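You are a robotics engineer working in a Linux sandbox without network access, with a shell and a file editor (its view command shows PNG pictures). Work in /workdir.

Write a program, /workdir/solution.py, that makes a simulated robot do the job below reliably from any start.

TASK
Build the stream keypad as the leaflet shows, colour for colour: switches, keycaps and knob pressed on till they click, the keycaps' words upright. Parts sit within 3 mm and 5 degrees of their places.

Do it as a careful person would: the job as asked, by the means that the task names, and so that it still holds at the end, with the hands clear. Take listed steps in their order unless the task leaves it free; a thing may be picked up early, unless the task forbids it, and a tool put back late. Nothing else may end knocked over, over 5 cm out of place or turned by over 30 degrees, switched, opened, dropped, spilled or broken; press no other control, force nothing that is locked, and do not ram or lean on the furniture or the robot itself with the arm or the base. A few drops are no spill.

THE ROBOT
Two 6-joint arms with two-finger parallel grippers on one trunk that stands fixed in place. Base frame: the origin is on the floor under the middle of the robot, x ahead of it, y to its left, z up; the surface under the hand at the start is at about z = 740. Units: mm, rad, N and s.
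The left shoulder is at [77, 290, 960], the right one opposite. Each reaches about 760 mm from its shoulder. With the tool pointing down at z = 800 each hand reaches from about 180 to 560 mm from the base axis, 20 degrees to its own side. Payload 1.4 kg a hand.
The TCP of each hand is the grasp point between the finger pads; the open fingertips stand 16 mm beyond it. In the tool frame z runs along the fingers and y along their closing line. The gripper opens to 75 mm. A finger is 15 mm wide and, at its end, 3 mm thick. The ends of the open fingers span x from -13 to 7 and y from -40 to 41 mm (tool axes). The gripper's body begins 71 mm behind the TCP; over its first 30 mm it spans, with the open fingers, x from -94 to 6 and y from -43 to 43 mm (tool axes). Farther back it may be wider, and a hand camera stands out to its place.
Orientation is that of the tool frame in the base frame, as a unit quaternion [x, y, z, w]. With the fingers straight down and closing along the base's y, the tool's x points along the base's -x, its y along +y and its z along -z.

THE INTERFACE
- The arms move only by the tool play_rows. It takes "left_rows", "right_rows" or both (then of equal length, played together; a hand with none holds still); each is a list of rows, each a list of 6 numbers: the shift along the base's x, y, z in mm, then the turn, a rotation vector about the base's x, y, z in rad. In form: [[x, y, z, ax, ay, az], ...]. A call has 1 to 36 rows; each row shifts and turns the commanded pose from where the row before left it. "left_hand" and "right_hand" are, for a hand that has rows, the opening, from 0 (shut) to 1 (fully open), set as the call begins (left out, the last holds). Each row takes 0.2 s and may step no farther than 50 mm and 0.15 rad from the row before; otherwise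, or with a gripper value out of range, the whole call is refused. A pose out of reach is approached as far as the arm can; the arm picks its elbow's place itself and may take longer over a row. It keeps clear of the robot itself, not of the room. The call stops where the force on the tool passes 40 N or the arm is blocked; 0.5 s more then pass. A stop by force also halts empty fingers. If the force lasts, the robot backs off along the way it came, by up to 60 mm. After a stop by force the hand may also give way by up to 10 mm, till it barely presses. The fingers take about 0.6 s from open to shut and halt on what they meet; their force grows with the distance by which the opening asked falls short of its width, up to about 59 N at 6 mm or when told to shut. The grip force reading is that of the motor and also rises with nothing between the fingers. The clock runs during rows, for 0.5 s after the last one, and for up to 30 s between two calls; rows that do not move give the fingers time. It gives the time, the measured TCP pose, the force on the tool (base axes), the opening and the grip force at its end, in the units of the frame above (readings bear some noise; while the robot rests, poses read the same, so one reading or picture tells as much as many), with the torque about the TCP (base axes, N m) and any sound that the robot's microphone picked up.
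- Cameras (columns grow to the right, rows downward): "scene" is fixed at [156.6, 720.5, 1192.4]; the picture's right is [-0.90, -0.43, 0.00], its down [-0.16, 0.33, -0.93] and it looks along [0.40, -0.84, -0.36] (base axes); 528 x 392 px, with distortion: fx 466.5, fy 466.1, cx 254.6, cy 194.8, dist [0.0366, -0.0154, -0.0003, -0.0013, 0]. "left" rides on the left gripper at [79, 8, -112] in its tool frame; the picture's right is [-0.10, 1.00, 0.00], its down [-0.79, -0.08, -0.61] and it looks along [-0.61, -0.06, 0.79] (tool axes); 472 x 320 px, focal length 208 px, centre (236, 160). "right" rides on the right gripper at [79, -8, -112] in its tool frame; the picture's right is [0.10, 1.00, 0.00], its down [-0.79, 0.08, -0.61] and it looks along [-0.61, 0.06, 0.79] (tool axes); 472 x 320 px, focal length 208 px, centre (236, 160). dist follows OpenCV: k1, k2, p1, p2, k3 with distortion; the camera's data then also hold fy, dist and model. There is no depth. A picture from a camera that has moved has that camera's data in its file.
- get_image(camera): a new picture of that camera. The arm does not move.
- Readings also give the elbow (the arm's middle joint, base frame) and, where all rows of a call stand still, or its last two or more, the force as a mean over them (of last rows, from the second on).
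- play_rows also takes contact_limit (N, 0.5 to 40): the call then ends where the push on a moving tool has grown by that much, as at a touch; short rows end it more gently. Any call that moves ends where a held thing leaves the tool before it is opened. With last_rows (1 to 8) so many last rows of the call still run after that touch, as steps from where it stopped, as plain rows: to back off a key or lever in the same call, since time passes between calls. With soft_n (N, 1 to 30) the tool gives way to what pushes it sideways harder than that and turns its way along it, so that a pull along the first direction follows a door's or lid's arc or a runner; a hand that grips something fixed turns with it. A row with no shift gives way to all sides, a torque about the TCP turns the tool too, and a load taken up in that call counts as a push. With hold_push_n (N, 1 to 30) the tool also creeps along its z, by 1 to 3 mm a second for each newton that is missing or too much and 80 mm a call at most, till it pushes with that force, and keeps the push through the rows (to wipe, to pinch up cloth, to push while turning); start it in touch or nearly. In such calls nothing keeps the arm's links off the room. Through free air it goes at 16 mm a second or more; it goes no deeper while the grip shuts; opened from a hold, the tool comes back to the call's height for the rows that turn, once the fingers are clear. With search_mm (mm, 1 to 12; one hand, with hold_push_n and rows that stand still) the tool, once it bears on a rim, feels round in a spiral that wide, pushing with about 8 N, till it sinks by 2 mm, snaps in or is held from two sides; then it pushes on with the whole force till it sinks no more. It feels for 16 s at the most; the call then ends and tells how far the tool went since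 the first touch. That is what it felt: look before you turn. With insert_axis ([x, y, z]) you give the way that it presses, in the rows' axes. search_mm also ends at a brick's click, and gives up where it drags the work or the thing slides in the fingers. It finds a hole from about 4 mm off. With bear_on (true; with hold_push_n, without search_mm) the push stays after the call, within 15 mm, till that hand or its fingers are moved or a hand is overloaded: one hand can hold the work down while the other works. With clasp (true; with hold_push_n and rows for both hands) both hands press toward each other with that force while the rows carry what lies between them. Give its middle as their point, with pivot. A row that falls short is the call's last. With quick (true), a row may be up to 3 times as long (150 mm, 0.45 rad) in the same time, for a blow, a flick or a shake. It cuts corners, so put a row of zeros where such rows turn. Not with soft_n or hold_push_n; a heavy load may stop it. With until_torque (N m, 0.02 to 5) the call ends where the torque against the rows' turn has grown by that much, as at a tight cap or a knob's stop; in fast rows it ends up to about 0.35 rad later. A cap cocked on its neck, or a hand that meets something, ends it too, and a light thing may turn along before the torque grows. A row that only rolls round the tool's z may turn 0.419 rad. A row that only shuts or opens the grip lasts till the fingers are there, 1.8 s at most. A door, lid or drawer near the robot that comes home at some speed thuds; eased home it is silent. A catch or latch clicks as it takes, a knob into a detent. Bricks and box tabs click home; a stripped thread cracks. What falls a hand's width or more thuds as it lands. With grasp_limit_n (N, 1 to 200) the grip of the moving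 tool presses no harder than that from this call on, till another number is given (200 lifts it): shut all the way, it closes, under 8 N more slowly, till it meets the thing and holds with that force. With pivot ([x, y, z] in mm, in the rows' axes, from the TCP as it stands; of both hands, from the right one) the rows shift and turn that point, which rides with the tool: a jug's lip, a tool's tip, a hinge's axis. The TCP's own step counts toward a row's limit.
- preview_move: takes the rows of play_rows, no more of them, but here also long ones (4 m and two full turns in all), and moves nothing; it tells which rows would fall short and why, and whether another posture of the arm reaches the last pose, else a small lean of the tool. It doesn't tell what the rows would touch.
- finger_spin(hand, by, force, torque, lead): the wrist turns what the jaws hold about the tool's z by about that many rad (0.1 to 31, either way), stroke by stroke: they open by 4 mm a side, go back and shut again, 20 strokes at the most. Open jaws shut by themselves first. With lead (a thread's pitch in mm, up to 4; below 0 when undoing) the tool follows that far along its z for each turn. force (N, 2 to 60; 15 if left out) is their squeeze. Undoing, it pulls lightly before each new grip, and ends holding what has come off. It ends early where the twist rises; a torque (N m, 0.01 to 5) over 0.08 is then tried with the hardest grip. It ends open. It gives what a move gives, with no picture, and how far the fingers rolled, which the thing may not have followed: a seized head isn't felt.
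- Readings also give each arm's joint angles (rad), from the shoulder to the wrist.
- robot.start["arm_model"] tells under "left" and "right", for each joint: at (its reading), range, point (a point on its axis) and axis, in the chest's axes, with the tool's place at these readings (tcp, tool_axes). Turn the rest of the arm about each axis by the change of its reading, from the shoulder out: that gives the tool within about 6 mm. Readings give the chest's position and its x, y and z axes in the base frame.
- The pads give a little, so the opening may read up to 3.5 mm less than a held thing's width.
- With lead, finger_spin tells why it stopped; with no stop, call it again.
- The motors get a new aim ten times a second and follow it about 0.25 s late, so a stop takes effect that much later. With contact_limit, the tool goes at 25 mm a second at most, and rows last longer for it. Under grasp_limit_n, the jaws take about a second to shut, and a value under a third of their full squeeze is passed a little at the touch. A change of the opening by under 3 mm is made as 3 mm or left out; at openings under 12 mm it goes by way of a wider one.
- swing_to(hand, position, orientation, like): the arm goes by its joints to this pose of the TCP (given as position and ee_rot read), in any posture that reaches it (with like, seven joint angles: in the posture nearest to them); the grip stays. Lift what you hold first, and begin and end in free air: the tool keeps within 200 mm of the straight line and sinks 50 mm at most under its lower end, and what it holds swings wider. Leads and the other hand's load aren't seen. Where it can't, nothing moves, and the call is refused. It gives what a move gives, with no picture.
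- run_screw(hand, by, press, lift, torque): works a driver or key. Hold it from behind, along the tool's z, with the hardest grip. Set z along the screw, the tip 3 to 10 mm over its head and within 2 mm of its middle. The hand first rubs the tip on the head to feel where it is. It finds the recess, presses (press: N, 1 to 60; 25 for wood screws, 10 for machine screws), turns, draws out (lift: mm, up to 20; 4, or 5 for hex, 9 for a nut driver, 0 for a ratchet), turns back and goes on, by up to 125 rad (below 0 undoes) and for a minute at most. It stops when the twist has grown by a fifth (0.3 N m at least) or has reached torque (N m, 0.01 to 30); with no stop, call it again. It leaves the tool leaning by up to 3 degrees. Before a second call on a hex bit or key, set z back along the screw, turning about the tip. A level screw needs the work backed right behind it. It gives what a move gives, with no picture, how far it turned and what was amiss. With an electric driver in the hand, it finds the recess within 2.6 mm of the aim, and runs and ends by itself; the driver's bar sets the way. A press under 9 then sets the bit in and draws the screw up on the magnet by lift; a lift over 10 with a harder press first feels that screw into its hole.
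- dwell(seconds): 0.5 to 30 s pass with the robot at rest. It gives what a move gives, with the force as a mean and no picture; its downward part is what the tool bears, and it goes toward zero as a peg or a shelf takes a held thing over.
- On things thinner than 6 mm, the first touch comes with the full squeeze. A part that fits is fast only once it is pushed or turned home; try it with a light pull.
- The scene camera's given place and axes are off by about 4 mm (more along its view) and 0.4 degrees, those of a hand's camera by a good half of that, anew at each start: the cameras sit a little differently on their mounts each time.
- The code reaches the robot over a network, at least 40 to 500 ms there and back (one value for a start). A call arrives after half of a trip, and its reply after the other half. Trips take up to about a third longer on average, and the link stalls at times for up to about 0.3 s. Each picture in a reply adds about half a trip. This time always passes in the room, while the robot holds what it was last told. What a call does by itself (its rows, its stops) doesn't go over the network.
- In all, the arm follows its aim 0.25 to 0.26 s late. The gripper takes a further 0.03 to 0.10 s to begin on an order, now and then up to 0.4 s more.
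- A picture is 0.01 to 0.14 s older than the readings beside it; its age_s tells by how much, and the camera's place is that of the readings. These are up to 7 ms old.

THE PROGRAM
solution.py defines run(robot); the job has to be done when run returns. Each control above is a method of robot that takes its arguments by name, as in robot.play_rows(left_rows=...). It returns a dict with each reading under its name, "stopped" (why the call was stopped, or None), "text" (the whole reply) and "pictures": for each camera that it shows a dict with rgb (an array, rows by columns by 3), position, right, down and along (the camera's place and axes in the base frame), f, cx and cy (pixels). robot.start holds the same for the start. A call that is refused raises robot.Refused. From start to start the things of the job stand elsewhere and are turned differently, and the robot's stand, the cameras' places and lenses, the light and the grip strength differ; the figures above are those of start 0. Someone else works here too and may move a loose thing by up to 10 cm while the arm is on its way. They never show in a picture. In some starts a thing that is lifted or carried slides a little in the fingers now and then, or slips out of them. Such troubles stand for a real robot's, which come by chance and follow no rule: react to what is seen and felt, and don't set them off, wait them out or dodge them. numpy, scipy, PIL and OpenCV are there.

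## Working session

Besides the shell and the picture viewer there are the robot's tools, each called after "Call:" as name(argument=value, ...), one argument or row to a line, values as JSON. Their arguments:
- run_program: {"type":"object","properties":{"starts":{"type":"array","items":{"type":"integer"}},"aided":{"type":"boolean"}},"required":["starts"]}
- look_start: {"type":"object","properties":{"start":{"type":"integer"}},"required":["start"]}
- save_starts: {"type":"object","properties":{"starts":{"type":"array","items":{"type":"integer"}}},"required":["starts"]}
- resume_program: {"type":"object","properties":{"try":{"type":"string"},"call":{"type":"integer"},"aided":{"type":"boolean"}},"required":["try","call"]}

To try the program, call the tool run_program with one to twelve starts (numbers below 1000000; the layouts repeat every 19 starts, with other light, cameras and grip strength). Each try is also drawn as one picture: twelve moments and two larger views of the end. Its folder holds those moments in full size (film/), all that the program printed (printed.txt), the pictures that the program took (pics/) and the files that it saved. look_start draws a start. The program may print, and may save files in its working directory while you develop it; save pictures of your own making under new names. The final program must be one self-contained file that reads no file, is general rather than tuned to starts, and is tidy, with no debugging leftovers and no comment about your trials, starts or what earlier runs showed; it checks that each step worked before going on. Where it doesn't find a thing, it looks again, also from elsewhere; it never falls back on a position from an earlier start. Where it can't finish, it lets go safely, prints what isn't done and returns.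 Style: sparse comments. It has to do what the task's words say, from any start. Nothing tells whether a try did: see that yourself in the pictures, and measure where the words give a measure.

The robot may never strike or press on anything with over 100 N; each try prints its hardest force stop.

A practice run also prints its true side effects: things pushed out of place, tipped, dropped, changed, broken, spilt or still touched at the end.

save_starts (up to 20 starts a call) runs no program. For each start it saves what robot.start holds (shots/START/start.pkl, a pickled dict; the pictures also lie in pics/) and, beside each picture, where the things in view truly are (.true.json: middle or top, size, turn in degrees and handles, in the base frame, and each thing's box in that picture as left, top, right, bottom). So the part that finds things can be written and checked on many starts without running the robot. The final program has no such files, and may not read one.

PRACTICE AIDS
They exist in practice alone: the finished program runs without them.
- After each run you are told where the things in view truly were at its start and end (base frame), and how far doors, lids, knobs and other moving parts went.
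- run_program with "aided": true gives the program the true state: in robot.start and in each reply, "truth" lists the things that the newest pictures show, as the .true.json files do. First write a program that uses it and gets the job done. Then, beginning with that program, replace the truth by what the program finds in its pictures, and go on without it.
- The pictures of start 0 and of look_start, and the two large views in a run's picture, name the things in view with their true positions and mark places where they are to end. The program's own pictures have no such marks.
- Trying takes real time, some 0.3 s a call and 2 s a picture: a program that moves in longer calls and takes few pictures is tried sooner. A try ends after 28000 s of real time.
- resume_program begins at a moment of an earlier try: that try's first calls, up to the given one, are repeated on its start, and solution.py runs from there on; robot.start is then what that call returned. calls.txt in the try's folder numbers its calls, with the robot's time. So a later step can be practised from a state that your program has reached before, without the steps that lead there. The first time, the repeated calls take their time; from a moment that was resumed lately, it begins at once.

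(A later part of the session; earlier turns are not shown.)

```bash
cd /workdir && cat src/job.py src/dev.py
```

```text
class Search:
    """Where a seat may truly lie, as an offset from where it is seen. Each touch that misses it tells a little."""
    GRID = np.moveaxis(np.mgrid[-6:6.1:0.25, -6:6.1:0.25], 0, -1)

    def __init__(self, likely=np.zeros(2)):
        self.best, self.aim = likely, likely
        self.odds = (1 + (((self.GRID - likely) / (0.7, 1.3)) ** 2).sum(-1) / 4) ** -3

    def touched(self, at, fits=False):
        inside = 1 / (1 + np.exp((np.abs(self.GRID - at).max(-1) - 1.2) / 0.25))
        self.odds *= 0.1 + 0.9 * (inside if fits else 1 - inside)
        drift = self.best - self.aim + 0.5 * np.clip(at - self.best, -2, 2)
        self.best = self.GRID.reshape(-1, 2)[cv2.blur(self.odds, (9, 9)).argmax()]
        self.aim = self.best - drift


class Job:
    def __init__(self, robot):
        self.bench = Bench(robot)
        self.plan = Planner(self.bench)
        self.scout = Scout(self.bench, self.plan)
        self.offsets, self.plate_near = {}, None

    def build(self):
        bench = self.bench
        self.scout.note(bench.calibrate())
        dbg_ckpt(self, "start")
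        self.go_on()

    def go_on(self):
        bench = self.bench
        if not bench.seated:
            self.persist(self.bring_case_near, 4)
            dbg_ckpt(self, "near")
        if bench.seated or self.persist(self.seat_plate, 10):
            dbg_ckpt(self, "plate")
            for colour, solid, u in LEAFLET:
                ready = solid is not KEYCAP or any(SEATS[other] == u for other in bench.mounted)
                if ready and (colour, solid) not in bench.mounted:
                    self.persist(lambda: self.mount(colour, solid), 14)
                    dbg_ckpt(self, colour + solid.name)
        for arm in bench.arms:
            bench.park(arm)

    def persist(self, step, times):
        """Repeats a step till it reports that it is done."""
        for _ in range(times):
            try:
                if step():
                    return True
            except (Trouble, self.bench.robot.Refused) as trouble:
                print("Trying again:", trouble)
                dbg("TROUBLE", trouble, traceback.format_exc().split("\n")[-6:-2:3])
                for arm in self.bench.arms:
                    self.let_go(arm)
        return False

    def let_go(self, arm):
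        """Sets down what a hand still holds, opens the fingers and rises."""
        failures = Trouble, self.bench.robot.Refused
        with suppress(*failures):
            if arm.hold and arm.hold.part:
                arm.lift(25)
                return self.put_down(arm, arm.hold.part)
        with suppress(*failures):
            if arm.hold:
                p, R = arm.pose()
                points = arm.hold.points @ R.T + p
                arm.lift(-(points[:, 2] - self.bench.ground(points)).min(), contact_limit=8)
        arm.hold = None
        with suppress(*failures):
            if not arm.parked:
                arm.grip(min(arm.width + 6, 75))
                arm.lift(25)

    def come_down(self, arm, target, heights, seen, opening=None, alone=True):
        """Travels over a pose and lands at falling heights, looking each time, till the arm lands where it aims."""
        p, R = target()
        self.bench.travel(arm, p + (heights[0] + 25) * UP, R, opening, alone)
        seen(self.bench.look(arm, (8, 5, 3, 2)))
        for i, height in enumerate(heights + heights[-1:] * 3):
            p, R = target()
            if not arm.land(p + height * UP, R):
                raise Trouble("the %s hand was stopped on its way down" % arm.name)
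            seen(self.bench.look(arm))
            miss = arm.pose()[0] - target()[0] - height * UP
            dbg("  hover", height, miss, arm.force)
            if i + 1 >= len(heights) and np.abs(miss).max() < 0.9 + 0.3 * (i + 1 - len(heights)):
                break

    def sweep(self, goal):
        """The boxes that the case passes through on its way to a place."""
        places = np.linspace(self.bench.belief["case"], goal, 8)
        return [np.array([placed(UP * MAT, place) for place in places]),
                np.array([frame(place)[0] for place in places]), np.tile([110, 40, 30], (8, 1))]

    def in_the_way(self, goal):
        return [part for part in self.bench.loose if gap(part.points(), self.sweep(goal)) < 14]

    def bring_case_near(self):
        """Draws the case to the board's front rim, where the arms reach it well enough to press the parts home."""
        bench = self.bench
        board, case = bench.belief["board"].copy(), bench.belief["case"].copy()
        turn = board[2] + np.pi * round((case[2] - board[2]) / np.pi)
        goals = [np.r_[placed([u, -106, 0], board)[:2], turn] for u in range(-140, 141, 20)]
        goal = min(goals, key=lambda goal: len(self.in_the_way(goal)) + abs(placed([ROW, 0, 0], goal)[1]) / 50
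                   + abs(goal[1] - case[1]) / 150)
        dbg("case goal", goal, "from", case, [(p.colour, p.p) for p in self.in_the_way(goal)])
        if case[0] < goal[0] + 25:
            return True
        self.plan.reserved = [self.sweep(goal)]
        for _ in range(12):
            if not self.in_the_way(goal):
                self.scout.note([bench.overview(frame(goal)[1] + [30, 0, MAT])])
                if not self.in_the_way(goal):
                    break
            self.persist(lambda: self.set_aside(self.in_the_way(goal)[0]), 1)
        else:
            return False
        self.plan.reserved = []
        self.drag_case(goal)
        return bench.belief["case"][0] < goal[0] + 25

    def set_aside(self, part):
        if self.scout.inspect(part):
            self.put_down(self.take(part, False)[0], part)

    def drag_case(self, goal):
        bench = self.bench
        holds = [self.plan.post_grip(arm, goal) for arm in bench.arms]
        for arm, hold in zip(bench.arms, holds):
            self.come_down(arm, lambda: hold.tool(*bench.on_case(0)), [18, 12], bench.check_case, 24, arm is bench.arms[0])
            arm.reach(*hold.tool(*bench.on_case(0)), 2.5)
            arm.grip(0)
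            dbg("post", arm.width, arm.pose()[0] - hold.tool(*bench.on_case(0))[0], arm.force)
            if not 1 < arm.width < 8:
                raise Trouble("the %s hand missed its post on the case" % arm.name)
        before, case = [arm.pose()[0] for arm in bench.arms], bench.belief["case"].copy()
        steps = np.linspace(case, goal, 25)[1:]
        paths = [arm.line(*(hold.tool(placed(UP * (CASE_TOP + 1), place), frame(place)[0]) for place in steps))
                 for arm, hold in zip(bench.arms, holds)]
        reply = bench.robot.play_rows(**{arm.name + "_rows": arm.rows(arm.aims(path)) for arm, path in zip(bench.arms, paths)})
        for arm in bench.arms:
            arm.answer(reply)
        shift = np.mean([arm.pose()[0] - p for arm, p in zip(bench.arms, before)], 0)
        dbg("dragged", shift, [(a.width, a.force, a.pose()[0] - h.tool(placed(UP * CASE_TOP, goal), frame(goal)[0])[0]) for a, h in zip(bench.arms, holds)])
        bench.belief.reset("case", np.r_[case[:2] + shift[:2], goal[2]], [6, 6, 0.05])
        bench.nudged(3)
        for arm in bench.arms:
            arm.grip(24)
            arm.lift(40)
        for arm in bench.arms:
            bench.check_case(bench.overview(bench.on_case(0)[0], arm))
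            dbg("after drag", bench.belief["case"], bench.belief["board"], tr(bench, "keypad case"), tr(bench, "keypad work board"))

    def plate_seat(self):
        seat, axes = self.bench.on_case(ROW)
        return seat, facing(axes)

    def plate_gaps(self, p, R):
        """How far each end of the plate is from its seat."""
        seat, axes = self.plate_seat()
        return np.array([(p - seat + (facing(R) - axes)[:, 0] * u) @ axes for u in (-78, 78)])

    def seat_plate(self):
        bench = self.bench
        if not bench.plate:
            bench.seek_plate(placed([0, 60, MAT], bench.belief["board"]) if self.plate_near is None else self.plate_near)
        if bench.plate[0][2] > CASE_TOP - 4 and self.plate_is_seated():
            return True
        bench.plate, self.plate_near = (bench.plate[0], facing(bench.plate[1])), bench.plate[0]
        arm, hold, opening, middle = self.plan.plate_grip(*bench.plate)
        self.come_down(arm, lambda: hold.tool(*bench.plate), [12, 9], bench.track_plate, opening)
        arm.reach(*hold.tool(*bench.plate), 2)
        arm.grip(0)
        dbg("plate gripped", arm.width, arm.pose()[0] - hold.tool(*bench.plate)[0], arm.force, tr(bench, "switch plate"))
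        if not opening - 16 < arm.width < opening - 8:
            raise Trouble("the fingers missed the plate")
        bench.track_plate(bench.look(arm))
        arm.hold, bench.plate = Hold(arm.pose(), *bench.plate, PLATE_BOX, arm.width), None
        try:
            arm.lift(14)
            pinned = middle and self.plate_onto_pins(arm)
            if not pinned:
                self.plate_behind_case(arm)
            pose, arm.hold = arm.hold.thing(*arm.pose()), None
        finally:
            self.plate_near = np.r_[arm.pose()[0][:2], MAT]
        arm.grip(opening)
        arm.lift(30)
        bench.nudged()
        if pinned:
            bench.plate = pose
            return self.plate_is_seated()
        bench.seek_plate(pose[0])
        return False

    def plate_is_seated(self):
        bench = self.bench
        bench.askew = True
        bench.track_plate(bench.overview(bench.on_case(ROW)[0]))
        gaps = self.plate_gaps(*bench.plate)
        dbg("plate gaps", gaps.ravel(), tr(bench, "switch plate"), tr(bench, "keypad case"))
        if np.abs(gaps).max() < 2.8:
            bench.plate, bench.seated = None, True
        return bench.seated

    def watch_plate(self, view):
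        arm, hidden = view.arm, cv2.dilate(view.fingers, None, iterations=3)
        share, p, R = fit_plate(view, *arm.hold.thing(view.p, view.R), [1, 1, 1, 0.05, 0.05, 0.05], hidden)
        if share > 0.3:
            arm.hold = Hold((view.p, view.R), p, R, PLATE_BOX, arm.hold.width)
        dbg("  held plate", arm.hold.p, "%.2f" % share, "gaps", self.plate_gaps(p, R).ravel(), tr(self.bench, "switch plate"))

    def plate_behind_case(self, arm):
        """Lays the plate on the mat, where it is in easy reach."""
        bench = self.bench
        self.watch_plate(bench.look(arm))
        p, R = arm.pose()
        centre, blocks = arm.hold.thing(p, R)[0], bench.blocks()
        shifts = [np.array([bench.on_case(0)[0][0] + 80 - centre[0], arm.side * y, 0]) for y in (40, 20, 0, -20, -40, 60)]
        points = (np.mgrid[-1:1.1:0.1, -1:1.1:1, 0:1].reshape(3, -1).T * PLATE) @ arm.hold.thing(p, R)[1].T + [*centre[:2], MAT + 2]
        shift = max(shifts, key=lambda shift: min(gap(points + shift, blocks), 12))
        arm.follow(arm.line((p + shift, R), step=8))
        self.watch_plate(bench.look(arm))
        arm.lift(MAT - arm.hold.thing(*arm.pose())[0][2], 3)
        dbg("laid", arm.force, arm.pose()[0], tr(bench, "switch plate"))

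    def plate_onto_pins(self, arm):
        """Lowers the plate, each time a little elsewhere, till both its ends go down over their pins."""
        ends = Search(), Search()

        def over(height=0.0):
            (seat, axes), (a, b) = self.plate_seat(), (end.aim for end in ends)
            return arm.hold.tool(seat + axes @ [*(a + b) / 2, height], axes @ rot(UP * (b - a)[1] / 156))

        self.come_down(arm, over, [16, 12], self.watch_plate)
        for _ in range(14):
            arm.land(*over(1), learn=0)
            rest = arm.aim
            arm.push(4, rest)
            self.bench.nudged(0.3)
            self.watch_plate(self.bench.look(arm))
            gaps = self.plate_gaps(*arm.hold.thing(*arm.pose()))
            if np.abs(gaps).max() < 3.5:
                return True
            for end, (u, v, height) in zip(ends, gaps):
                end.touched(np.array([u, v]), height < 3.5)
            arm.push(0, rest, stay=0)
            arm.lift(20)
        return False

    def mount(self, colour, solid):
        part = self.scout.find(colour, solid)
        arm, direct = self.take(part, True)
        try:
            legible = solid is not KEYCAP or part.word[0] > part.word[1:].max() + 0.7
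            if direct and legible and self.fit_on(arm, part):
                return self.finish(arm, part)
            self.put_down(arm, part)
        finally:
            self.scout.last[colour] = arm.pose()[0]
        return False

    def take(self, part, direct):
        bench, solid = self.bench, part.solid
        arm, hold, opening, direct = self.plan.taking(part, direct)
        part.tries += 1
        self.come_down(arm, lambda: hold.tool(part.p, part.R), [24, 18], lambda view: self.scout.track(part, view), opening)
        p, R = hold.tool(part.p, part.R)
        arm.reach(p, R, 2.2)
        arm.grip(0)
        dbg("  gripped", arm.width, arm.force)
        if not solid.width - 2.5 < arm.width < solid.width + 1.6:
            raise Trouble("the fingers missed the %s" % part)
        view = bench.look(arm)
        self.scout.track(part, view, hold)
        arm.hold = Hold((view.p, view.R), part.p, part.R, solid.points, arm.width, part)
        dbg("  hold", arm.hold.p, "planned", hold.p, "turn", rotvec(arm.hold.R @ hold.R.T) / DEG, view.tally)
        self.scout.lose(part)
        arm.lift(25, 4)
        return arm, direct

    def put_down(self, arm, part):
        bench = self.bench
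        for _ in range(4):
            pose = self.plan.resting(arm, part, arm.hold)[1]
            if pose is None:
                raise Trouble("there is no place for the %s" % part)
            p, R = pose
            dbg("put", p, "tool z", R[:, 2], "part z", (R @ arm.hold.R)[:, 2])
            bench.travel(arm, p + 30 * UP, R)
            self.scout.note([bench.look(arm, (8, 5, 3, 2))], part)
            if gap(arm.hold.points @ R.T + p + 3 * UP, bench.blocks()) > 5:
                break
        arm.land(p + 8 * UP, R)
        arm.land(p - UP, R, learn=0)
        part.p, part.R = arm.hold.thing(*arm.pose())
        dbg("  put at", arm.pose()[0] - p, arm.force)
        bench.loose.append(part)
        arm.hold, part.tries = None, part.tries - 1
        arm.grip(2 * part.solid.half + 8)
        arm.lift(25)

    def fit_on(self, arm, part):
        """Feels for the seat with light touches, and presses the part home once it has gone in."""
        bench, solid, u = self.bench, part.solid, SEATS[part.colour, part.solid]
        turn = self.plan.fitting(arm, part, arm.hold)[1]
        if turn is None:
            return False
        found = self.offsets.setdefault((arm.name, solid), [np.zeros(2)])
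        search = Search(np.mean(found, 0))

        def over(offset, height):
            p, R = bench.on_case(u + offset[0], offset[1], height)
            return arm.hold.tool(p, R @ rot(UP * turn))

        def where():
            p, R = bench.on_case(u)
            return (arm.hold.thing(*arm.pose())[0] - p) @ R

        self.come_down(arm, lambda: over(search.aim, solid.entry), [12, 6], bench.check_case)
        bench.sounds.clear()
        for _ in range(8):
            arm.land(*over(search.aim, solid.entry - 2), learn=0)
            dbg("  landed", where(), arm.force)
            rest = arm.aim
            arm.push(6, rest)
            bench.nudged(0.3)
            view = bench.look(arm)
            at = where()
            dbg("  touch", search.best, at, arm.force, arm.width, view.tally, mine(bench, part), bench.sounds)
            if bench.clicked() or at[2] < solid.entry - (0.8 if solid is KEYCAP else 2):
                rest = arm.aims([arm.q, arm.joints(*over(at, max(at[2] - 2, solid.seat + 1)))])[-1]
                self.press(arm, rest, (7, 13, 19))
                dbg("  pressed", where(), mine(bench, part))
                if bench.clicked() or min(at[2], where()[2]) < solid.entry - 3:
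                    found.append(at[:2])
                    return True
            search.touched(at[:2])
            arm.push(0, rest, stay=0)
            arm.lift(20)
        part.tries += 1
        return False

    def press(self, arm, rest, forces):
        """Pushes harder step by step till something clicks, and eases off."""
        for force in forces:
            if not self.bench.clicked() and not arm.adrift:
                arm.push(force, rest)
                dbg("  press", force, arm.force, arm.width, self.bench.sounds)
        if not arm.adrift:
            arm.push(2, rest)

    def finish(self, arm, part):
        """Lets go of a part in its seat, and pushes it home with the fingertips if it has not clicked yet."""
        bench = self.bench
        arm.hold = None
        bench.mounted.append((part.colour, part.solid))
        try:
            arm.grip(arm.width + 5)
            arm.lift(25)
            bench.nudged()
            bench.clicked() or self.persist(lambda: self.thumb(part.colour, part.solid), 3)
        finally:
            if not bench.clicked():
                bench.mounted.pop()
        dbg("MOUNTED" if bench.clicked() else "NO CLICK", part, bench.sounds, mine(bench, part))
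        return bench.clicked()

    def thumb(self, colour, solid):
        bench = self.bench
        top = SEATS[colour, solid], 0, solid.seat + (12.3 if solid is SWITCH else solid.height) + 1
        arm, p, R = self.plan.pressing(bench.on_case(*top)[0])
        hold = Hold((p, R), *bench.on_case(*top), np.zeros((1, 3)))
        self.come_down(arm, lambda: hold.tool(*bench.on_case(*top)), [12, 7], bench.check_case, 6.5)
        arm.land(*hold.tool(*bench.on_case(*top)), learn=0)
        self.press(arm, arm.aim, (8, 14, 20, 25, 29, 33))
        arm.lift(25)
        bench.nudged()
        return bench.clicked()

import pickle, time, builtins, copy, traceback
np.set_printoptions(precision=1, suppress=True, linewidth=200)
_out = open("out.txt", "w")
SPY = None
def dbg(*a):
    builtins.print(SPY.n if SPY else "", *a, file=_out, flush=True)
NAMES = {"keypad switch": SWITCH, "stream keycap": KEYCAP, "volume knob": KNOB}
ORDER = [(k[0], k[1].name) for i in range(6) for k in (LEAFLET[i], LEAFLET[6 + i])] + [("teal", "knob")]
def things_of(tr):
    return (tr["things"] if isinstance(tr, dict) else tr) or []
class Spy:
    def __init__(s, robot):
        s.r, s.start, s.Refused, s.log, s.truth, s.n, s.known, s.metas, s.shift = robot, robot.start, robot.Refused, [], [], 0, {}, [], None
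        s.see(robot.start.get("truth"))
    def see(s, truth):
        if not truth: return
        s.truth = things_of(truth); small = [t for t in s.truth if t["name"] in NAMES]
        if len(small) == 13: s.known.update(zip(ORDER, small)); return
        if not s.known or not small: return
        # ordered matching by kind and distance
        n, m = len(small), 13; C = np.full((n + 1, m + 1), 1e9); C[0] = 0
        d = lambda i, j: 1e6 if NAMES[small[i]["name"]].name != ORDER[j][1] else np.sqrt(np.linalg.norm(np.subtract(small[i]["centre"], s.known[ORDER[j]]["centre"])))
        for i in range(n):
            for j in range(m): C[i + 1, j + 1] = min(C[i + 1, j], C[i, j] + d(i, j))
        j = m
        for i in range(n, 0, -1):
            while C[i, j] == C[i, j - 1]: j -= 1
            s.known[ORDER[j - 1]] = small[i - 1]; j -= 1
    def __getattr__(s, name):
        if name.startswith("__"): raise AttributeError(name)
        def call(**kw):
            res = getattr(s.r, name)(**kw); s.n += 1
            s.see(res.get("truth"))
            s.log.append((name, kw, {k: v for k, v in res.items() if k not in ("truth", "pictures")}))
            return res
        return call
def truth(tr, name):
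    return [x for x in things_of(tr) if x["name"] == name]
def tr(B, name):
    return [(t["centre"], t["yaw"], t["tilt"]) for t in truth(B.robot.truth, name)]
def mine(B, part):
    t = B.robot.known.get((part.colour, part.solid.name)); c = truth(B.robot.truth, "keypad case")
    if not t or not c: return ""
    c = c[0]; d = (np.array(t["centre"]) - c["centre"]) @ rot(UP * c["yaw"] * DEG)
    return "TRUE du %.0f dv %.0f h %.0f yaw %.0f tilt %.0f" % (d[0] - SEATS[part.colour, part.solid], d[1], t["foot_top_z"][0] - 769, wrap((t["yaw"] - c["yaw"]) * DEG) / DEG, t["tilt"])
def dbg_note(B, view):
    if not hasattr(view, "meta"):
        view.meta = dict(n=view.n); B.robot.metas.append(view.meta)
    view.meta.update(arm=view.arm.name, at=view.at, axes=view.axes, f=view.f, c=view.c, p=view.p, R=view.R, width=view.width, tally=view.tally, truth=view.truth, known=view.known,
                     hold=view.arm.hold and (view.arm.hold.p, view.arm.hold.R, view.arm.hold.points), plate=(B.plate, B.seated), mounted=[(c, s.name) for c, s in B.mounted],
                     places={k: B.belief[k].copy() for k in ("board", "case") if k in B.belief.slot}, loose=[(p.colour, p.solid.name, p.p, p.R, p.known) for p in B.loose])
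def dbg_true(B, colour, solid, p, R):
    t = B.robot.known.get((colour, solid.name))
    if not t: return ""
    if B.robot.shift is None: anchor(B)
    c, yaw = to_mine(B, t); e = p + R @ solid.middle - c; dy = (heading(R[:, 0]) - yaw) / DEG; dy = (dy + 180) % 360 - 180 if solid is KEYCAP else (dy + 45) % 90 - 45
    return "| ERR %s dyaw %.0f tilt %.0f/%.0f" % (e, dy, np.arccos(np.clip(R[2, 2], -1, 1)) / DEG, t["tilt"])
def dbg_fit(B, part, views, best, rivals):
    views[-1].meta["inspect"] = (part.colour, best.solid.name); views[-1].meta["fit"] = (part.colour, best.solid.name, *best.poses[-1])
    dbg("  seen", part.colour, best.solid.name, views[-1].arm.name, best.poses[-1][0], "areas", np.round(best.areas), "gains", np.round(best.gain), "margin %.0f" % (best.merit - max(rivals, default=0)), best.word if best.solid is KEYCAP else "", dbg_true(B, part.colour, best.solid, *best.poses[-1]))
def dbg_track(B, part, view, fit, hold):
    view.meta["fit"] = (part.colour, part.solid.name, fit.p, fit.R); view.meta["held"] = hold is not None
    dbg("  track", fit.p - part.p, "%.1f" % (rotvec(fit.R @ part.R.T)[2] / DEG), "area %.0f gain %.0f" % (fit.area, fit.gain[0]), fit.word if part.solid is KEYCAP else "", list(view.tally.values()), dbg_true(B, part.colour, part.solid, fit.p, fit.R))
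_look = Arm.look
def look2(self):
    v = _look(self); v.n, v.truth, v.known = SPY.n, SPY.truth, dict(SPY.known); return v
Arm.look = look2
class _P(pickle.Pickler):
    def persistent_id(s, o):
        if isinstance(o, Spy): return ("robot",)
        if isinstance(o, Solid): return ("cls", o.name.upper())
        if isinstance(o, type) and globals().get(o.__name__) is o and o.__module__ == Spy.__module__: return ("cls", o.__name__)
class _U(pickle.Unpickler):
    def persistent_load(s, k): return s.robot if k[0] == "robot" else globals()[k[1]]
def dbg_ckpt(J, tag):
    r = J.bench.robot
    for a in J.bench.arms: a.reply = {k: v for k, v in a.reply.items() if k not in ("pictures", "truth")}
    _P(open("ck_%s.pkl" % tag, "wb")).dump(dict(J=J, n=r.n, truth=r.truth, shift=r.shift, known=r.known)); dbg("CKPT", tag, r.n, "cpu %.0f" % time.process_time())
def resume(robot, path):
    u = _U(open("/workdir/runs/" + path, "rb")); u.robot = robot; d = u.load()
    robot.n, robot.truth, robot.shift, robot.known = d["n"], d["truth"], d["shift"], d["known"]
    return d["J"]
def to_mine(B, t):
    c, yaw = B.robot.shift; p = B.belief["board"]; d = p[2] - yaw
    return rot([0, 0, d]) @ (np.array(t["centre"]) - [c[0], c[1], 0]) + [p[0], p[1], 0], np.radians(t["yaw"]) + d
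def anchor(B):
    t = (truth(B.robot.start["truth"], "keypad work board") or truth(B.robot.truth, "keypad work board"))[0]; B.robot.shift = (t["centre"], np.radians(t["yaw"]))
def run(robot):
    global SPY
    SPY = Spy(robot)
    try:
        main(SPY)
    except BaseException:
        dbg(traceback.format_exc())
    finally:
        pickle.dump(dict(log=SPY.log, metas=SPY.metas), open("log.pkl", "wb"))
```

```bash
cd /workdir && cat src/scout.py; cat t12.py lib2.py lg.py; cat build.sh
```

```text
TURNS = np.diag([0, 0, 0, 0.2, 0.2, 0.2])[3:]


class Scout:
    """Finds the small parts by their colours, and their kinds and poses by fitting their solids."""
    CELL = 3.0
    GRID = np.moveaxis(np.mgrid[170:800:CELL, -480:480:CELL, 0:1], 0, -1)[:, :, 0]

    def __init__(self, bench, plan):
        self.bench, self.plan, self.empty, self.last, self.anyhow = bench, plan, [], {}, False

    def solids(self, colour):
        return [solid for other, solid in SEATS if other == colour and (colour, solid) not in self.bench.mounted]

    def distances(self, point):
        return np.linalg.norm((self.GRID - point)[..., :2], axis=-1)

    def lookalikes(self, colour):
        """The corners of what has this colour but is no loose part: the plate, the circuit board, a mounted part."""
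        bench = self.bench
        out = [points for (other, _), points in zip(bench.mounted, bench.hulls(loose=False)) if other == colour]
        if colour == "green":
            out.append(placed(box(ROW, 0, 87.5, 17.5, CASE_TOP, CASE_TOP + 1), bench.belief["case"]))
        return out + bench.plate_hull() * (colour in ("yellow", "orange"))

    def patch(self, view, colour, middle):
        return Patch(view, colour, middle, view.fingers | cover(view, self.lookalikes(colour), 1), 18)

    def evidence(self, view, colour, grid):
        """How much each point of a grid looks like a part of this colour, and how well the view shows it."""
        bench, b = self.bench, self.bench.belief
        hulls = bench.hulls(loose=False) + self.lookalikes(colour)
        if colour in ("white", "yellow", "orange"):
            hulls += bench.rim_hulls()
        if colour == "white":
            hulls += bench.case_hull() + bench.plate_hull()
        points = grid + UP * (bench.ground(grid) + 8)[..., None]
        pixels = view.pixel(points)
        known = (sample(view.gripper, pixels) == 0) & (pixels > 0).all(-1) & (pixels < view.size - 1).all(-1)
        known &= ((points - view.at) @ view.axes[:, 2] > 30) & (grid[..., 0] < b["board"][0] + 190)
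        free = sample(cover(view, hulls, 2), pixels) == 0
        if colour == "white":
            light = np.log(sample(view.image.min(2), pixels) + 8)
            ground = cv2.morphologyEx(light, cv2.MORPH_OPEN, np.ones((11, 11)))
            vivid = sample(np.ptp(view.image, axis=2) / (view.image.max(2) + 8), pixels) * free > 0.38
            score = np.clip((light - ground - 0.12) / 0.2, 0, 1) * (cv2.dilate(np.uint8(vivid), np.ones((7, 7))) == 0)
        else:
            score = sample(tinted(view.image, colour).astype(np.float32), pixels)
            free &= cv2.dilate(np.uint8(cv2.blur(score * free, (25, 25)) > 0.42), np.ones((25, 25))) == 0
        score, known = (score * known * free).astype(np.float32), known.astype(np.float32)
        inner = cv2.blur(score, (5, 5))
        outer = (cv2.blur(score, (17, 17)) * 17 ** 2 - cv2.blur(score, (11, 11)) * 11 ** 2) / (17 ** 2 - 11 ** 2)
        near = np.minimum(220 / np.linalg.norm(points - view.at, axis=-1), 1.2) ** 3
        return inner - 2 * outer, cv2.blur(known, (5, 5)) ** 3 * near

    def survey(self, views, colour, grid):
        scores, weights = np.array([self.evidence(view, colour, grid) for view in views]).swapaxes(0, 1)
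        return (scores * weights).sum(0) / (weights.sum(0) + 0.05), weights.sum(0)

    def note(self, views, skip=None):
        """Brings the list of loose parts up to date with these pictures, and gives how well they show the bench."""
        bench, seen = self.bench, 0
        for colour in filter(self.solids, ("white", *HUES)):
            score, seen = self.survey(views, colour, self.GRID)
            for part in [part for part in bench.loose if part.colour == colour]:
                near = self.distances(part.middle()) < 14
                if part is not skip and colour != "white" and near.any() and seen[near].min() > 0.5:
                    peak = np.where(near, score, -1).argmax()
                    part.p[:2] += (self.GRID.reshape(-1, 3)[peak] - part.middle())[:2] * (not part.known)
                    if score.flat[peak] < 0.05:
                        self.lose(part)
                        continue
                score[self.distances(part.middle()) < 24] = 0
            for other, point in self.empty:
                score[self.distances(point) < 18 * (other == colour)] = 0
            while True:
                held = [arm.hold.part for arm in bench.arms if arm.hold and arm.hold.part]
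                missing = len(self.solids(colour)) > sum(part.colour == colour for part in bench.loose + held)
                if score.max() < (0.15 if missing else 1 if colour == "white" else 0.45):
                    break
                spot = self.GRID.reshape(-1, 3)[score.argmax()]
                bench.loose.append(Part(colour, spot + UP * bench.ground(spot)))
                dbg("  noted", colour, spot, "%.2f" % score.max())
                score[self.distances(spot) < 24] = 0
        return seen

    def lose(self, part):
        dbg("  lost", part.colour, part.p)
        self.last[part.colour] = part.p
        if part in self.bench.loose:
            self.bench.loose.remove(part)

    def find(self, colour, solid):
        """A loose part with its pose. Where it is missing, looks first round its last place and then all over."""
        bench, seen = self.bench, 0
        for _ in range(16):
            parts = [part for part in bench.loose if part.colour == colour and (part.solid is solid or not part.known)]
            for part in sorted(parts, key=lambda part: not part.known):
                if self.inspect(part) and part.solid is solid:
                    return part
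            reach = np.minimum(*(self.distances(arm.kin.point[0]) for arm in bench.arms))
            odds = 0.03 + np.exp(-(self.distances(self.last.get(colour, np.array([400, 0, 0]))) / 120) ** 2)
            odds *= np.exp(-3 * seen) * (reach < 640) * (self.GRID[..., 0] > 220)
            point = self.GRID.reshape(-1, 3)[np.where(reach < 600, cv2.blur(odds, (40, 40)), 0).argmax()]
            dbg("  search", colour, point)
            seen = seen + self.note([bench.overview(point + UP * MAT)])
        self.empty, self.anyhow = [], self.anyhow or colour == "white"
        for part in bench.loose:
            part.known &= part.colour != colour
        raise Trouble("the %s %s is not to be seen" % (colour, solid.name))

    def inspect(self, part):
        """Looks at a part from close by till its kind and pose are clear, and tells whether it is there at all."""
        bench, views = self.bench, []
        while len(views) < 5:
            arm, p, R = self.plan.viewpoint(part.middle(), views)
            bench.travel(arm, p, R, 60)
            views.append(bench.look(arm, (8, 5, 3, 2)))
            best, *others = self.identify(part, views, self.solids(part.colour))
            rivals = [fit.merit for fit in others if fit.solid is not best.solid or fit.R[:, 2] @ best.R[:, 2] < 0.9]
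            legible = best.solid is not KEYCAP or best.R[2, 2] < 0.97 or best.word[0] - best.word[1:].max() > 0.9
            dbg_fit(bench, part, views, best, rivals)
            blank = part.colour == "white" and len(views) > 2 and best.word[0] < 1.5 and not self.anyhow
            if best.areas[-1] < -60 or (len(views) > 1 and best.area < 0) or blank:
                self.empty.append((part.colour, part.middle()))
                self.lose(part)
                self.note(views[-1:])
                return False
            part.solid, (part.p, part.R), part.word = best.solid, best.poses[-1], best.word
            if len(views) > 1 and legible and best.merit > max(rivals, default=-np.inf) + 25:
                break
        part.known = True
        self.note(views, part)
        return True

    def track(self, part, view, hold=None):
        """Corrects a part's pose by one picture; fingers that have shut on it have turned and centred it."""
        middle, R, ways = part.middle(), part.R, TURNS[2:] / 2
        if hold:
            p, held = hold.thing(view.p, view.R)
            across = unit(view.R[:, 1] * [1, 1, 0])
            middle = middle + across * ((p + held @ part.solid.middle - middle) @ across)
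            R, ways = rot(UP * rotvec(held @ R.T)[2]) @ R, [np.r_[2 * np.cross(across, UP), 0, 0, 0], np.r_[0, 0, 0, 0.01 * UP]]
        patch = self.patch(view, part.colour, middle)
        fit = Fit([patch], part.solid, middle, R, part.points()[:, 2].min(), ways, 0.3 if hold else 4).refine(5)
        if not hold:
            moved = Fit([patch], part.solid, middle, R, fit.floor, ways).align(10).refine(5)
            fit = max(fit, moved, key=lambda fit: fit.merit)
        dbg_track(self.bench, part, view, fit, hold)
        if not hold and (fit.gain[0] < 130 or (fit.area < -120 and fit.word[0] < 0.8)):
            self.lose(part)
            raise Trouble("the %s is no longer where it was" % part)
        part.p, part.R, part.word = fit.p, fit.R, part.word + fit.word

    def locate(self, part, views, reach):
        """The likeliest middle of a part within this reach of where it was."""
        n = int(reach / self.CELL) + 12
        around = part.middle() * [1, 1, 0] + np.moveaxis(np.mgrid[-n:n + 1, -n:n + 1, 0:1], 0, -1)[:, :, 0] * self.CELL
        far = np.linalg.norm(around - around[n, n], axis=-1)
        score = cv2.GaussianBlur(self.survey(views, part.colour, around)[0], (0, 0), 1) - 0.3 * (far / reach) ** 2
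        spot = around.reshape(-1, 3)[score.argmax()]
        return spot + UP * (self.bench.ground(spot) + 8)

    def by_word(self, patches, spot, floor):
        """The fit of an upright keycap that its word alone suggests."""
        p, tried = np.r_[spot[:2], floor], []
        for yaw in np.arange(0, 90, 7.5) * DEG:
            read = [read_word(patch.view, patch.colour, p, rot(UP * yaw), 36) for patch in patches]
            tried += [(sum(scores[k] for scores, _ in read), yaw + k * np.pi / 2, [(s[k], d[k]) for s, d in read]) for k in range(4)]
        _, yaw, found = max(tried, key=lambda t: t[0])
        fit = Fit(patches, KEYCAP, spot, rot(UP * yaw), floor, TURNS[2:]).align(8)
        for i, (score, shift) in enumerate(found):
            fit.first[i] = spot + shift if score > 0.5 else fit.first[i]
        return fit

    def identify(self, part, views, solids):
        """The fits of these solids to the part, in all the ways it may lie, with the best first."""
        spot, fits = self.locate(part, views, 25), []
        floor = spot[2] - 8
        patches = [self.patch(view, part.colour, spot) for view in views]
        for solid in solids:
            tried = []
            for tilt in (*solid.rests, 0.55, 1.1, 2.5):
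                for turn in np.arange(0, 2 * np.pi / (solid.sides if tilt in (0, np.pi) else 1), np.pi / (6 if tilt else 12)):
                    fit = Fit(patches, solid, spot, rot(UP * turn) @ rot([tilt, 0, 0]), floor, TURNS[2 * (tilt in solid.rests):])
                    fit.doubt = 0 if tilt == 0 else 10 + 5 * (tilt not in solid.rests) + 20 * (tilt > 2)
                    tried.append(fit.align(8))
            tried.sort(key=lambda fit: fit.doubt - fit.area)
            chosen = []
            for fit in tried:
                if not any(other.axes[:, 2] @ fit.axes[:, 2] > 0.9 for other in chosen) and (len(chosen) < 4 or fit.doubt == 0):
                    chosen.append(fit)
            if solid is KEYCAP:
                chosen.append(self.by_word(patches, spot, floor))
            fits += [fit.turn_to_word().refine(3).turn_to_word().refine(3) for fit in chosen]
        return sorted(fits, key=lambda fit: -fit.merit)
# show fits: t12.py run n n n run n n ...
from lib2 import *
SOL={'switch':SWITCH,'keycap':KEYCAP,'knob':KNOB}
ims=[]
for a in sys.argv[1:]:
    if '_' in a: M=metas(a); continue
    m=M[int(a)]; v=view_of(m); c,s,p,R=m['fit']; P=Patch(v,c,p+R@SOL[s].middle,v.fingers,22); P.solid,P.p,P.R=SOL[s],p,R
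    im=show(P,3); raw=cv2.resize(P.image[:,:,::-1].astype(np.uint8),im.shape[1::-1],interpolation=cv2.INTER_CUBIC); cv2.putText(raw,a,(3,14),0,.5,(0,255,255),1); ims+=[raw,im]
tile(ims,'v/a.png',8,170)
import os; os.environ["OMP_NUM_THREADS"]=os.environ["OPENBLAS_NUM_THREADS"]="1"
import pickle,sys,glob,json,os,io,time
_cwd=os.getcwd(); os.chdir('/tmp')
for f in open('/workdir/order.txt').read().split(): exec(compile(open(f'/workdir/src/{f}.py').read(),f'/workdir/src/{f}.py','exec'))
os.chdir(_cwd)
from mont import mont
dbg=print
def revive(v):
    v.image=v.rgb.astype(np.float32); return v
def close(run):
    d=load(glob.glob(f'/workdir/runs/{run}/close.pkl')[0])
    for v in d['views']+[o[3] for o in d['out']]: revive(v)
    return d
def crop(v,p,r=30,gamma=0.75):
    c=np.round(v.pixel(p)).astype(int).clip(0,[471,319]); im=cv2.copyMakeBorder(v.rgb[:,:,::-1],r,r,r,r,0)[c[1]:c[1]+2*r,c[0]:c[0]+2*r]
    return np.clip((im/255.)**gamma*275,0,255).astype(np.uint8)
def show(P,s=5):
    im=P.image
    a=cv2.resize(np.clip((im[:,:,::-1]/255)**.75*275,0,255).astype(np.uint8),None,fx=s,fy=s,interpolation=cv2.INTER_CUBIC)
    px=((P.view.pixel(P.solid.points@P.R.T+P.p)-P.low+.5)*s-.5)
    b=a.copy()
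    for k in P.solid.showing((P.view.at-P.p)@P.R):
        q=np.round(px[P.solid.faces[k]]*8).astype(np.int32); mk=np.zeros(a.shape[:2],np.uint8); cv2.fillConvexPoly(mk,q,255,shift=3); b[mk>0]=a[mk>0]
        cv2.polylines(b,[q],True,(255,0,255),1,cv2.LINE_AA,3)
    return b
def tile(ims,out,cols,n=150):
    mont([cv2.resize(i,None,fx=n/max(i.shape),fy=n/max(i.shape),interpolation=cv2.INTER_AREA) for i in ims],out,cols,1)
KIND={'keypad switch':SWITCH,'stream keycap':KEYCAP,'volume knob':KNOB}
def overlay(B,v,s=2,rows=230):
    im=cv2.resize(v.rgb[:rows,:,::-1],None,fx=s,fy=s,interpolation=cv2.INTER_CUBIC)
    for name,edges,pixels,normal,weight,seen in v.found:
        px=v.pixel(placed(edges[:,:3],B.belief[name])); miss=np.abs(((px-pixels)*normal).sum(1))
        for p,m,w,sn in zip(px,miss,weight,seen):
            if sn: cv2.circle(im,tuple(int(x) for x in np.round(((p+.5)*s-.5)*8)),9,(0,255,0) if m<.8 and w>0 else (0,0,255),-1,cv2.LINE_AA,3)
    return im
def metas(run):
    d=glob.glob(f'/workdir/runs/{run}*')[0]; M=pickle.load(open(d+'/log.pkl','rb'))['metas']
    fs=[f for f in sorted(glob.glob(d+'/pics/*.png'),key=lambda f:int(f.split('/')[-1].split('_')[0])) if not f.split('/')[-1].startswith('000')]
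    L=pickle.load(open(d+'/log.pkl','rb'))['log']; txt=open(d+'/out.txt').read(); n0=int(txt.split('RESUME ')[1].split()[0]) if 'RESUME ' in txt else 0
    ns=[i for i,(n,_,_) in enumerate(L,n0+1) if n=='get_image']; fs=fs[len(fs)-len(ns):]; F=dict(zip(ns,fs))
    for m in M: m['file']=F[m['n']]
    return {m['n']:m for m in M}
def view_of(m):
    v=View.__new__(View); v.rgb=cv2.imread(m['file'])[:,:,::-1].copy(); v.image=v.rgb.astype(np.float32); v.size=np.array([472,320])
    for k in ('at','axes','f','c','p','R','width'): setattr(v,k,m[k])
    v.fingers=cover(v,[h@v.R.T+v.p for h in finger_hulls(v.width)],1); v.fingers[218:]=255; v.gripper=cv2.dilate(v.fingers,np.ones((7,7),np.uint8)); v.meta=m
    return v
def drawn(m,s=1.6,rows=230):
    v=view_of(m); im=cv2.resize(v.rgb[:rows,:,::-1],None,fx=s,fy=s,interpolation=cv2.INTER_CUBIC); P=m['places']
    E=[placed(BOARD_EDGES[:,:3],P['board'])]+([placed(CASE_EDGES[:,:3],P['case'])] if 'case' in P else [])
    if m['plate'][0]=='loose': E.append(placed(outline(0,0,86,14,m['plate'][1]+5,0,4)[:,:3],P['plate']))
    E=np.vstack(E); E=E[(E-v.at)@v.axes[:,2]>20]
    for p in v.pixel(E): cv2.circle(im,tuple(int(x) for x in np.round(((p.clip(-99,999)+.5)*s-.5)*8)),7,(255,0,255),-1,cv2.LINE_AA,3)
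    cv2.putText(im,str(m['n']),(4,18),0,.6,(0,255,255),2); return im
import pickle,sys,glob,numpy as np
np.set_printoptions(precision=1,suppress=True,linewidth=200)
L=pickle.load(open(glob.glob(f'runs/{sys.argv[1]}*/log.pkl')[0],'rb'))['log']
n0=int(open(glob.glob(f'runs/{sys.argv[1]}*/out.txt')[0]).read().split('RESUME ')[1].split()[0]) if 'RESUME ' in open(glob.glob(f'runs/{sys.argv[1]}*/out.txt')[0]).read() else 0
a,b=int(sys.argv[2]),int(sys.argv[3])
for i,(n,kw,r) in enumerate(L,n0+1):
    if not a<=i<=b: continue
    if n=='get_image': print(i,'img',r.get('heard','')); continue
    for h in ('left','right'):
        if h+'_rows' in kw or kw.get('hand')==h:
            rows=np.array(kw.get(h+'_rows',np.zeros((1,6))))
            print(i,h[0],len(rows),rows.sum(0)*[1,1,1,57,57,57],{k:round(v,2) for k,v in kw.items() if 'rows' not in k} or '','->',r[h+'_position'],'F',r[h+'_force'],'w',r[h+'_gripper_width'],'q',r[h+'_joint angles'],r['stopped'] or '',r.get('heard',''))
#!/bin/bash
cd /workdir; cat $(for f in $(cat order.txt); do echo src/$f.py; done) $1 > solution.py; python3 -m py_compile solution.py
```

```bash
cd /workdir && grep -n "seen green\|track" runs/047_start12/out.txt | awk -F: '$1>0' | sed -n 1,400p | awk '{split($1,a,":"); if (a[2]>425 && a[2]<620) print}' | cut -c1-190 | head -40
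```

```text
310:432   seen green keycap left [359.2 114.8 744.8] areas [317.] gains [506.] margin 13 [ 0. -0. -0. -0.] | ERR [2.2 0.5 4.6] dyaw 90 tilt 30/180
311:434   seen green keycap left [356.9 112.9 744.5] areas [326. 366.] gains [520. 649.] margin 1 [ 0.1 -0.   0.1  0. ] | ERR [ 0.2 -1.7  4.3] dyaw 180 tilt 27/180
312:436   seen green keycap left [357.1 114.7 745.6] areas [326. 366. 324.] gains [505. 647. 763.] margin 6 [0.1 0.1 0.  0.1] | ERR [-0.2 -0.3  5.4] dyaw 92 tilt 28/180
313:438   seen green keycap left [354.4 110.4 740. ] areas [313. 378. 318. 370.] gains [367. 554. 587. 840.] margin 33 [0.2 0.1 0.1 0.1] | ERR [-0.5 -5.8  0.5] dyaw 1 tilt 0/180
314:440   seen green keycap left [356.9 118.2 740. ] areas [318. 367. 323. 369. 293.] gains [349. 552. 597. 829. 609.] margin 17 [0.2 0.  0.1 0.2] | ERR [2.  2.  0.5] dyaw 1 tilt 0/180
316:442   track [-2.5 -1.8  0. ] 1.2 area 291 gain 627 [ 0.   0.1  0.  -0. ] [(20, 20), (7, 0)] | ERR [-0.5  0.2  0.5] dyaw 2 tilt 0/180
317:444   track [-0.1 -0.4  0. ] 3.2 area 300 gain 666 [ 0.1  0.   0.1 -0. ] [(19, 19), (2, 0)] | ERR [-0.6 -0.2  0.5] dyaw 5 tilt 0/180
319:446   track [ 0.1 -0.7  0. ] 2.3 area 287 gain 733 [ 0.   0.   0.1 -0. ] [(25, 25), (0, 0)] | ERR [-0.5 -0.9  0.5] dyaw 7 tilt 0/180
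323:449   track [1.8 0.9 0. ] 0.0 area 244 gain 681 [0. 0. 0. 0.] [(26, 26), (0, 0)] | ERR [-0.8 -1.1 -0.5] dyaw 1 tilt 0/177
328:460   seen green keycap left [380.6  80.4 744.8] areas [362.] gains [568.] margin 69 [ 0. -0.  0.  0.] | ERR [ 0.2 -0.2  4.8] dyaw 91 tilt 26/180
329:462   seen green keycap left [380.5  79.  744. ] areas [351. 363.] gains [519. 650.] margin 14 [ 0.1 -0.   0.   0. ] | ERR [ 0.9 -0.8  4.1] dyaw 93 tilt 24/180
330:464   seen green keycap left [380.8  82.  745.8] areas [317. 363. 360.] gains [507. 623. 740.] margin 7 [ 0.2 -0.  -0.  -0. ] | ERR [ 0.5 -0.3  5.6] dyaw 88 tilt 29/180
331:466   seen green keycap left [376.3  76.1 740. ] areas [333. 372. 345. 355.] gains [248. 597. 604. 787.] margin 11 [0.2 0.1 0.  0. ] | ERR [-1.6 -5.1  0.5] dyaw 91 tilt 0/180
332:469   seen green keycap right [378.4  83.5 740. ] areas [308. 383. 345. 357. 320.] gains [387. 604. 604. 788. 589.] margin 32 [0.3 0.2 0.2 0.1] | ERR [0.5 2.2 0.5] dyaw 0 tilt 0/180
334:472   track [ 0.7 -2.6  0. ] 0.0 area 203 gain 456 [ 0.  0.  0. -0.] [(175, 153), (28, 28)] | ERR [ 1.2 -0.4  0.5] dyaw 0 tilt 0/180
335:474   track [-0.5  0.3  0. ] -1.9 area 167 gain 458 [ 0.  0.  0. -0.] [(134, 126), (23, 13)] | ERR [ 0.8 -0.   0.5] dyaw -1 tilt 0/180
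337:476   track [-0.  -0.1  0. ] -1.6 area 122 gain 398 [ 0.  0.  0. -0.] [(105, 104), (21, 11)] | ERR [ 0.8 -0.2  0.5] dyaw -3 tilt 0/180
341:479   track [-0.7  1.1  0. ] -0.1 area 27 gain 552 [0. 0. 0. 0.] [(73, 72), (10, 2)] | ERR [ 0.1  0.9 -0.5] dyaw 1 tilt 0/180
346:489   seen green keycap left [382.6  79.  744.2] areas [336.] gains [520.] margin 49 [ 0. -0. -0.  0.] | ERR [-0.2  0.3  3.3] dyaw 91 tilt 22/180
347:491   seen green keycap left [382.7  79.2 745.1] areas [331. 339.] gains [517. 769.] margin 32 [ 0.1  0.1 -0.   0. ] | ERR [-0.4  0.   4.1] dyaw 3 tilt 25/180
349:493   track [-1.6  0.1  0. ] 2.7 area 159 gain 646 [ 0.   0.1  0.1 -0. ] [(257, 188), (31, 29)] | ERR [-2.   0.   4.1] dyaw 6 tilt 25/180
350:495   track [-1.   0.9  0. ] 2.3 area 98 gain 557 [ 0.2  0.   0.2 -0. ] [(118, 101), (16, 1)] | ERR [-3.   0.9  4.1] dyaw 8 tilt 25/180
352:497   track [-0.4  0.1  0. ] 1.2 area 50 gain 527 [ 0.2  0.   0.2 -0. ] [(85, 65), (3, 0)] | ERR [-3.3  1.   4.1] dyaw 9 tilt 25/180
354:499   track [ 0.5 -0.1  0. ] 1.3 area 53 gain 534 [ 0.2  0.   0.2 -0. ] [(98, 80), (4, 1)] | ERR [-2.8  0.8  4.1] dyaw 11 tilt 25/180
358:502   track [ 0.4 -0.4  0. ] 0.5 area 59 gain 570 [0. 0. 0. 0.] [(24, 19), (0, 0)] | ERR [-3.4 -0.7  4.1] dyaw 1 tilt 25/178
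363:512   seen green keycap left [378.8  78.3 744.9] areas [369.] gains [612.] margin 42 [ 0.1 -0.   0.   0. ] | ERR [ 0.7 -0.1  4.8] dyaw 91 tilt 27/180
364:514   seen green keycap left [378.4  78.8 745.4] areas [351. 346.] gains [591. 777.] margin 10 [ 0.1  0.1 -0.   0. ] | ERR [ 0.2 -0.2  5.3] dyaw 4 tilt 27/180
365:516   seen green keycap left [376.5  77.3 740. ] areas [337. 346. 372.] gains [268. 632. 679.] margin 1 [0.1 0.  0.1 0. ] | ERR [ 0.9 -1.8  0.5] dyaw 90 tilt 0/180
366:518   seen green keycap left [378.1  78.9 740. ] areas [334. 353. 368. 375.] gains [310. 643. 669. 726.] margin 8 [0.1 0.1 0.  0. ] | ERR [ 2.6 -0.3  0.5] dyaw 90 tilt 0/180
367:521   seen green keycap right [376.4  81.4 740. ] areas [319. 358. 373. 376. 333.] gains [390. 645. 670. 728. 641.] margin 15 [0.2 0.1 0.2 0.1] | ERR [0.9 2.2 0.5] dyaw -180 tilt 0/180
370:524   track [ 1.5 -0.8  0. ] 2.2 area 272 gain 522 [ 0.  0. -0.  0.] [(54, 52), (78, 78)] | ERR [2.3 1.4 0.5] dyaw -178 tilt 0/180
371:526   track [0.1 0.4 0. ] -0.9 area 264 gain 508 [-0.  0. -0.  0.] [(29, 28), (50, 50)] | ERR [2.5 1.8 0.5] dyaw -179 tilt 0/180
373:528   track [ 0.4 -0.2  0. ] -0.9 area 261 gain 576 [-0.  0. -0.  0.] [(17, 17), (46, 46)] | ERR [2.8 1.6 0.5] dyaw -180 tilt 0/180
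377:531   track [ 0.4 -0.7  0. ] -0.2 area 185 gain 639 [0. 0. 0. 0.] [(14, 14), (30, 30)] | ERR [ 2.3  1.9 -0.5] dyaw -180 tilt 0/180
382:542   seen green keycap left [381.7  81.1 743.8] areas [342.] gains [536.] margin 30 [ 0. -0. -0.  0.] | ERR [ 0.3 -0.3  3.9] dyaw -89 tilt 21/180
383:544   seen green keycap left [381.8  79.3 743.5] areas [334. 369.] gains [503. 623.] margin 19 [ 0.1 -0.   0.   0. ] | ERR [ 0.4 -1.7  3.6] dyaw -87 tilt 23/180
384:546   seen green keycap left [382.3  81.7 744.7] areas [337. 367. 345.] gains [543. 629. 617.] margin 10 [ 0.1 -0.   0.1  0.1] | ERR [0.6 0.1 4.7] dyaw -90 tilt 25/180
385:548   seen green keycap left [381.7  81.6 744.7] areas [334. 359. 334. 351.] gains [543. 617. 721. 696.] margin 25 [ 0.2  0.1 -0.   0.1] | ERR [ 0.  -0.2  4.7] dyaw -177 tilt 24/180
387:550   track [-1.  -0.5  0. ] 1.6 area 141 gain 654 [-0.   0.   0.2 -0. ] [(240, 175), (32, 29)] | ERR [-1.  -0.7  4.7] dyaw -175 tilt 24/180
388:552   track [-0.6  1.   0. ] 1.3 area 69 gain 559 [ 0.1  0.   0.2 -0. ] [(110, 94), (14, 0)] | ERR [-1.5  0.3  4.7] dyaw -174 tilt 24/180
```

```bash
cd /workdir && python3 t12.py 047_start12 432 434 436 438 440 442 446 449 460 462 469 474
```

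```text
(no output)
```

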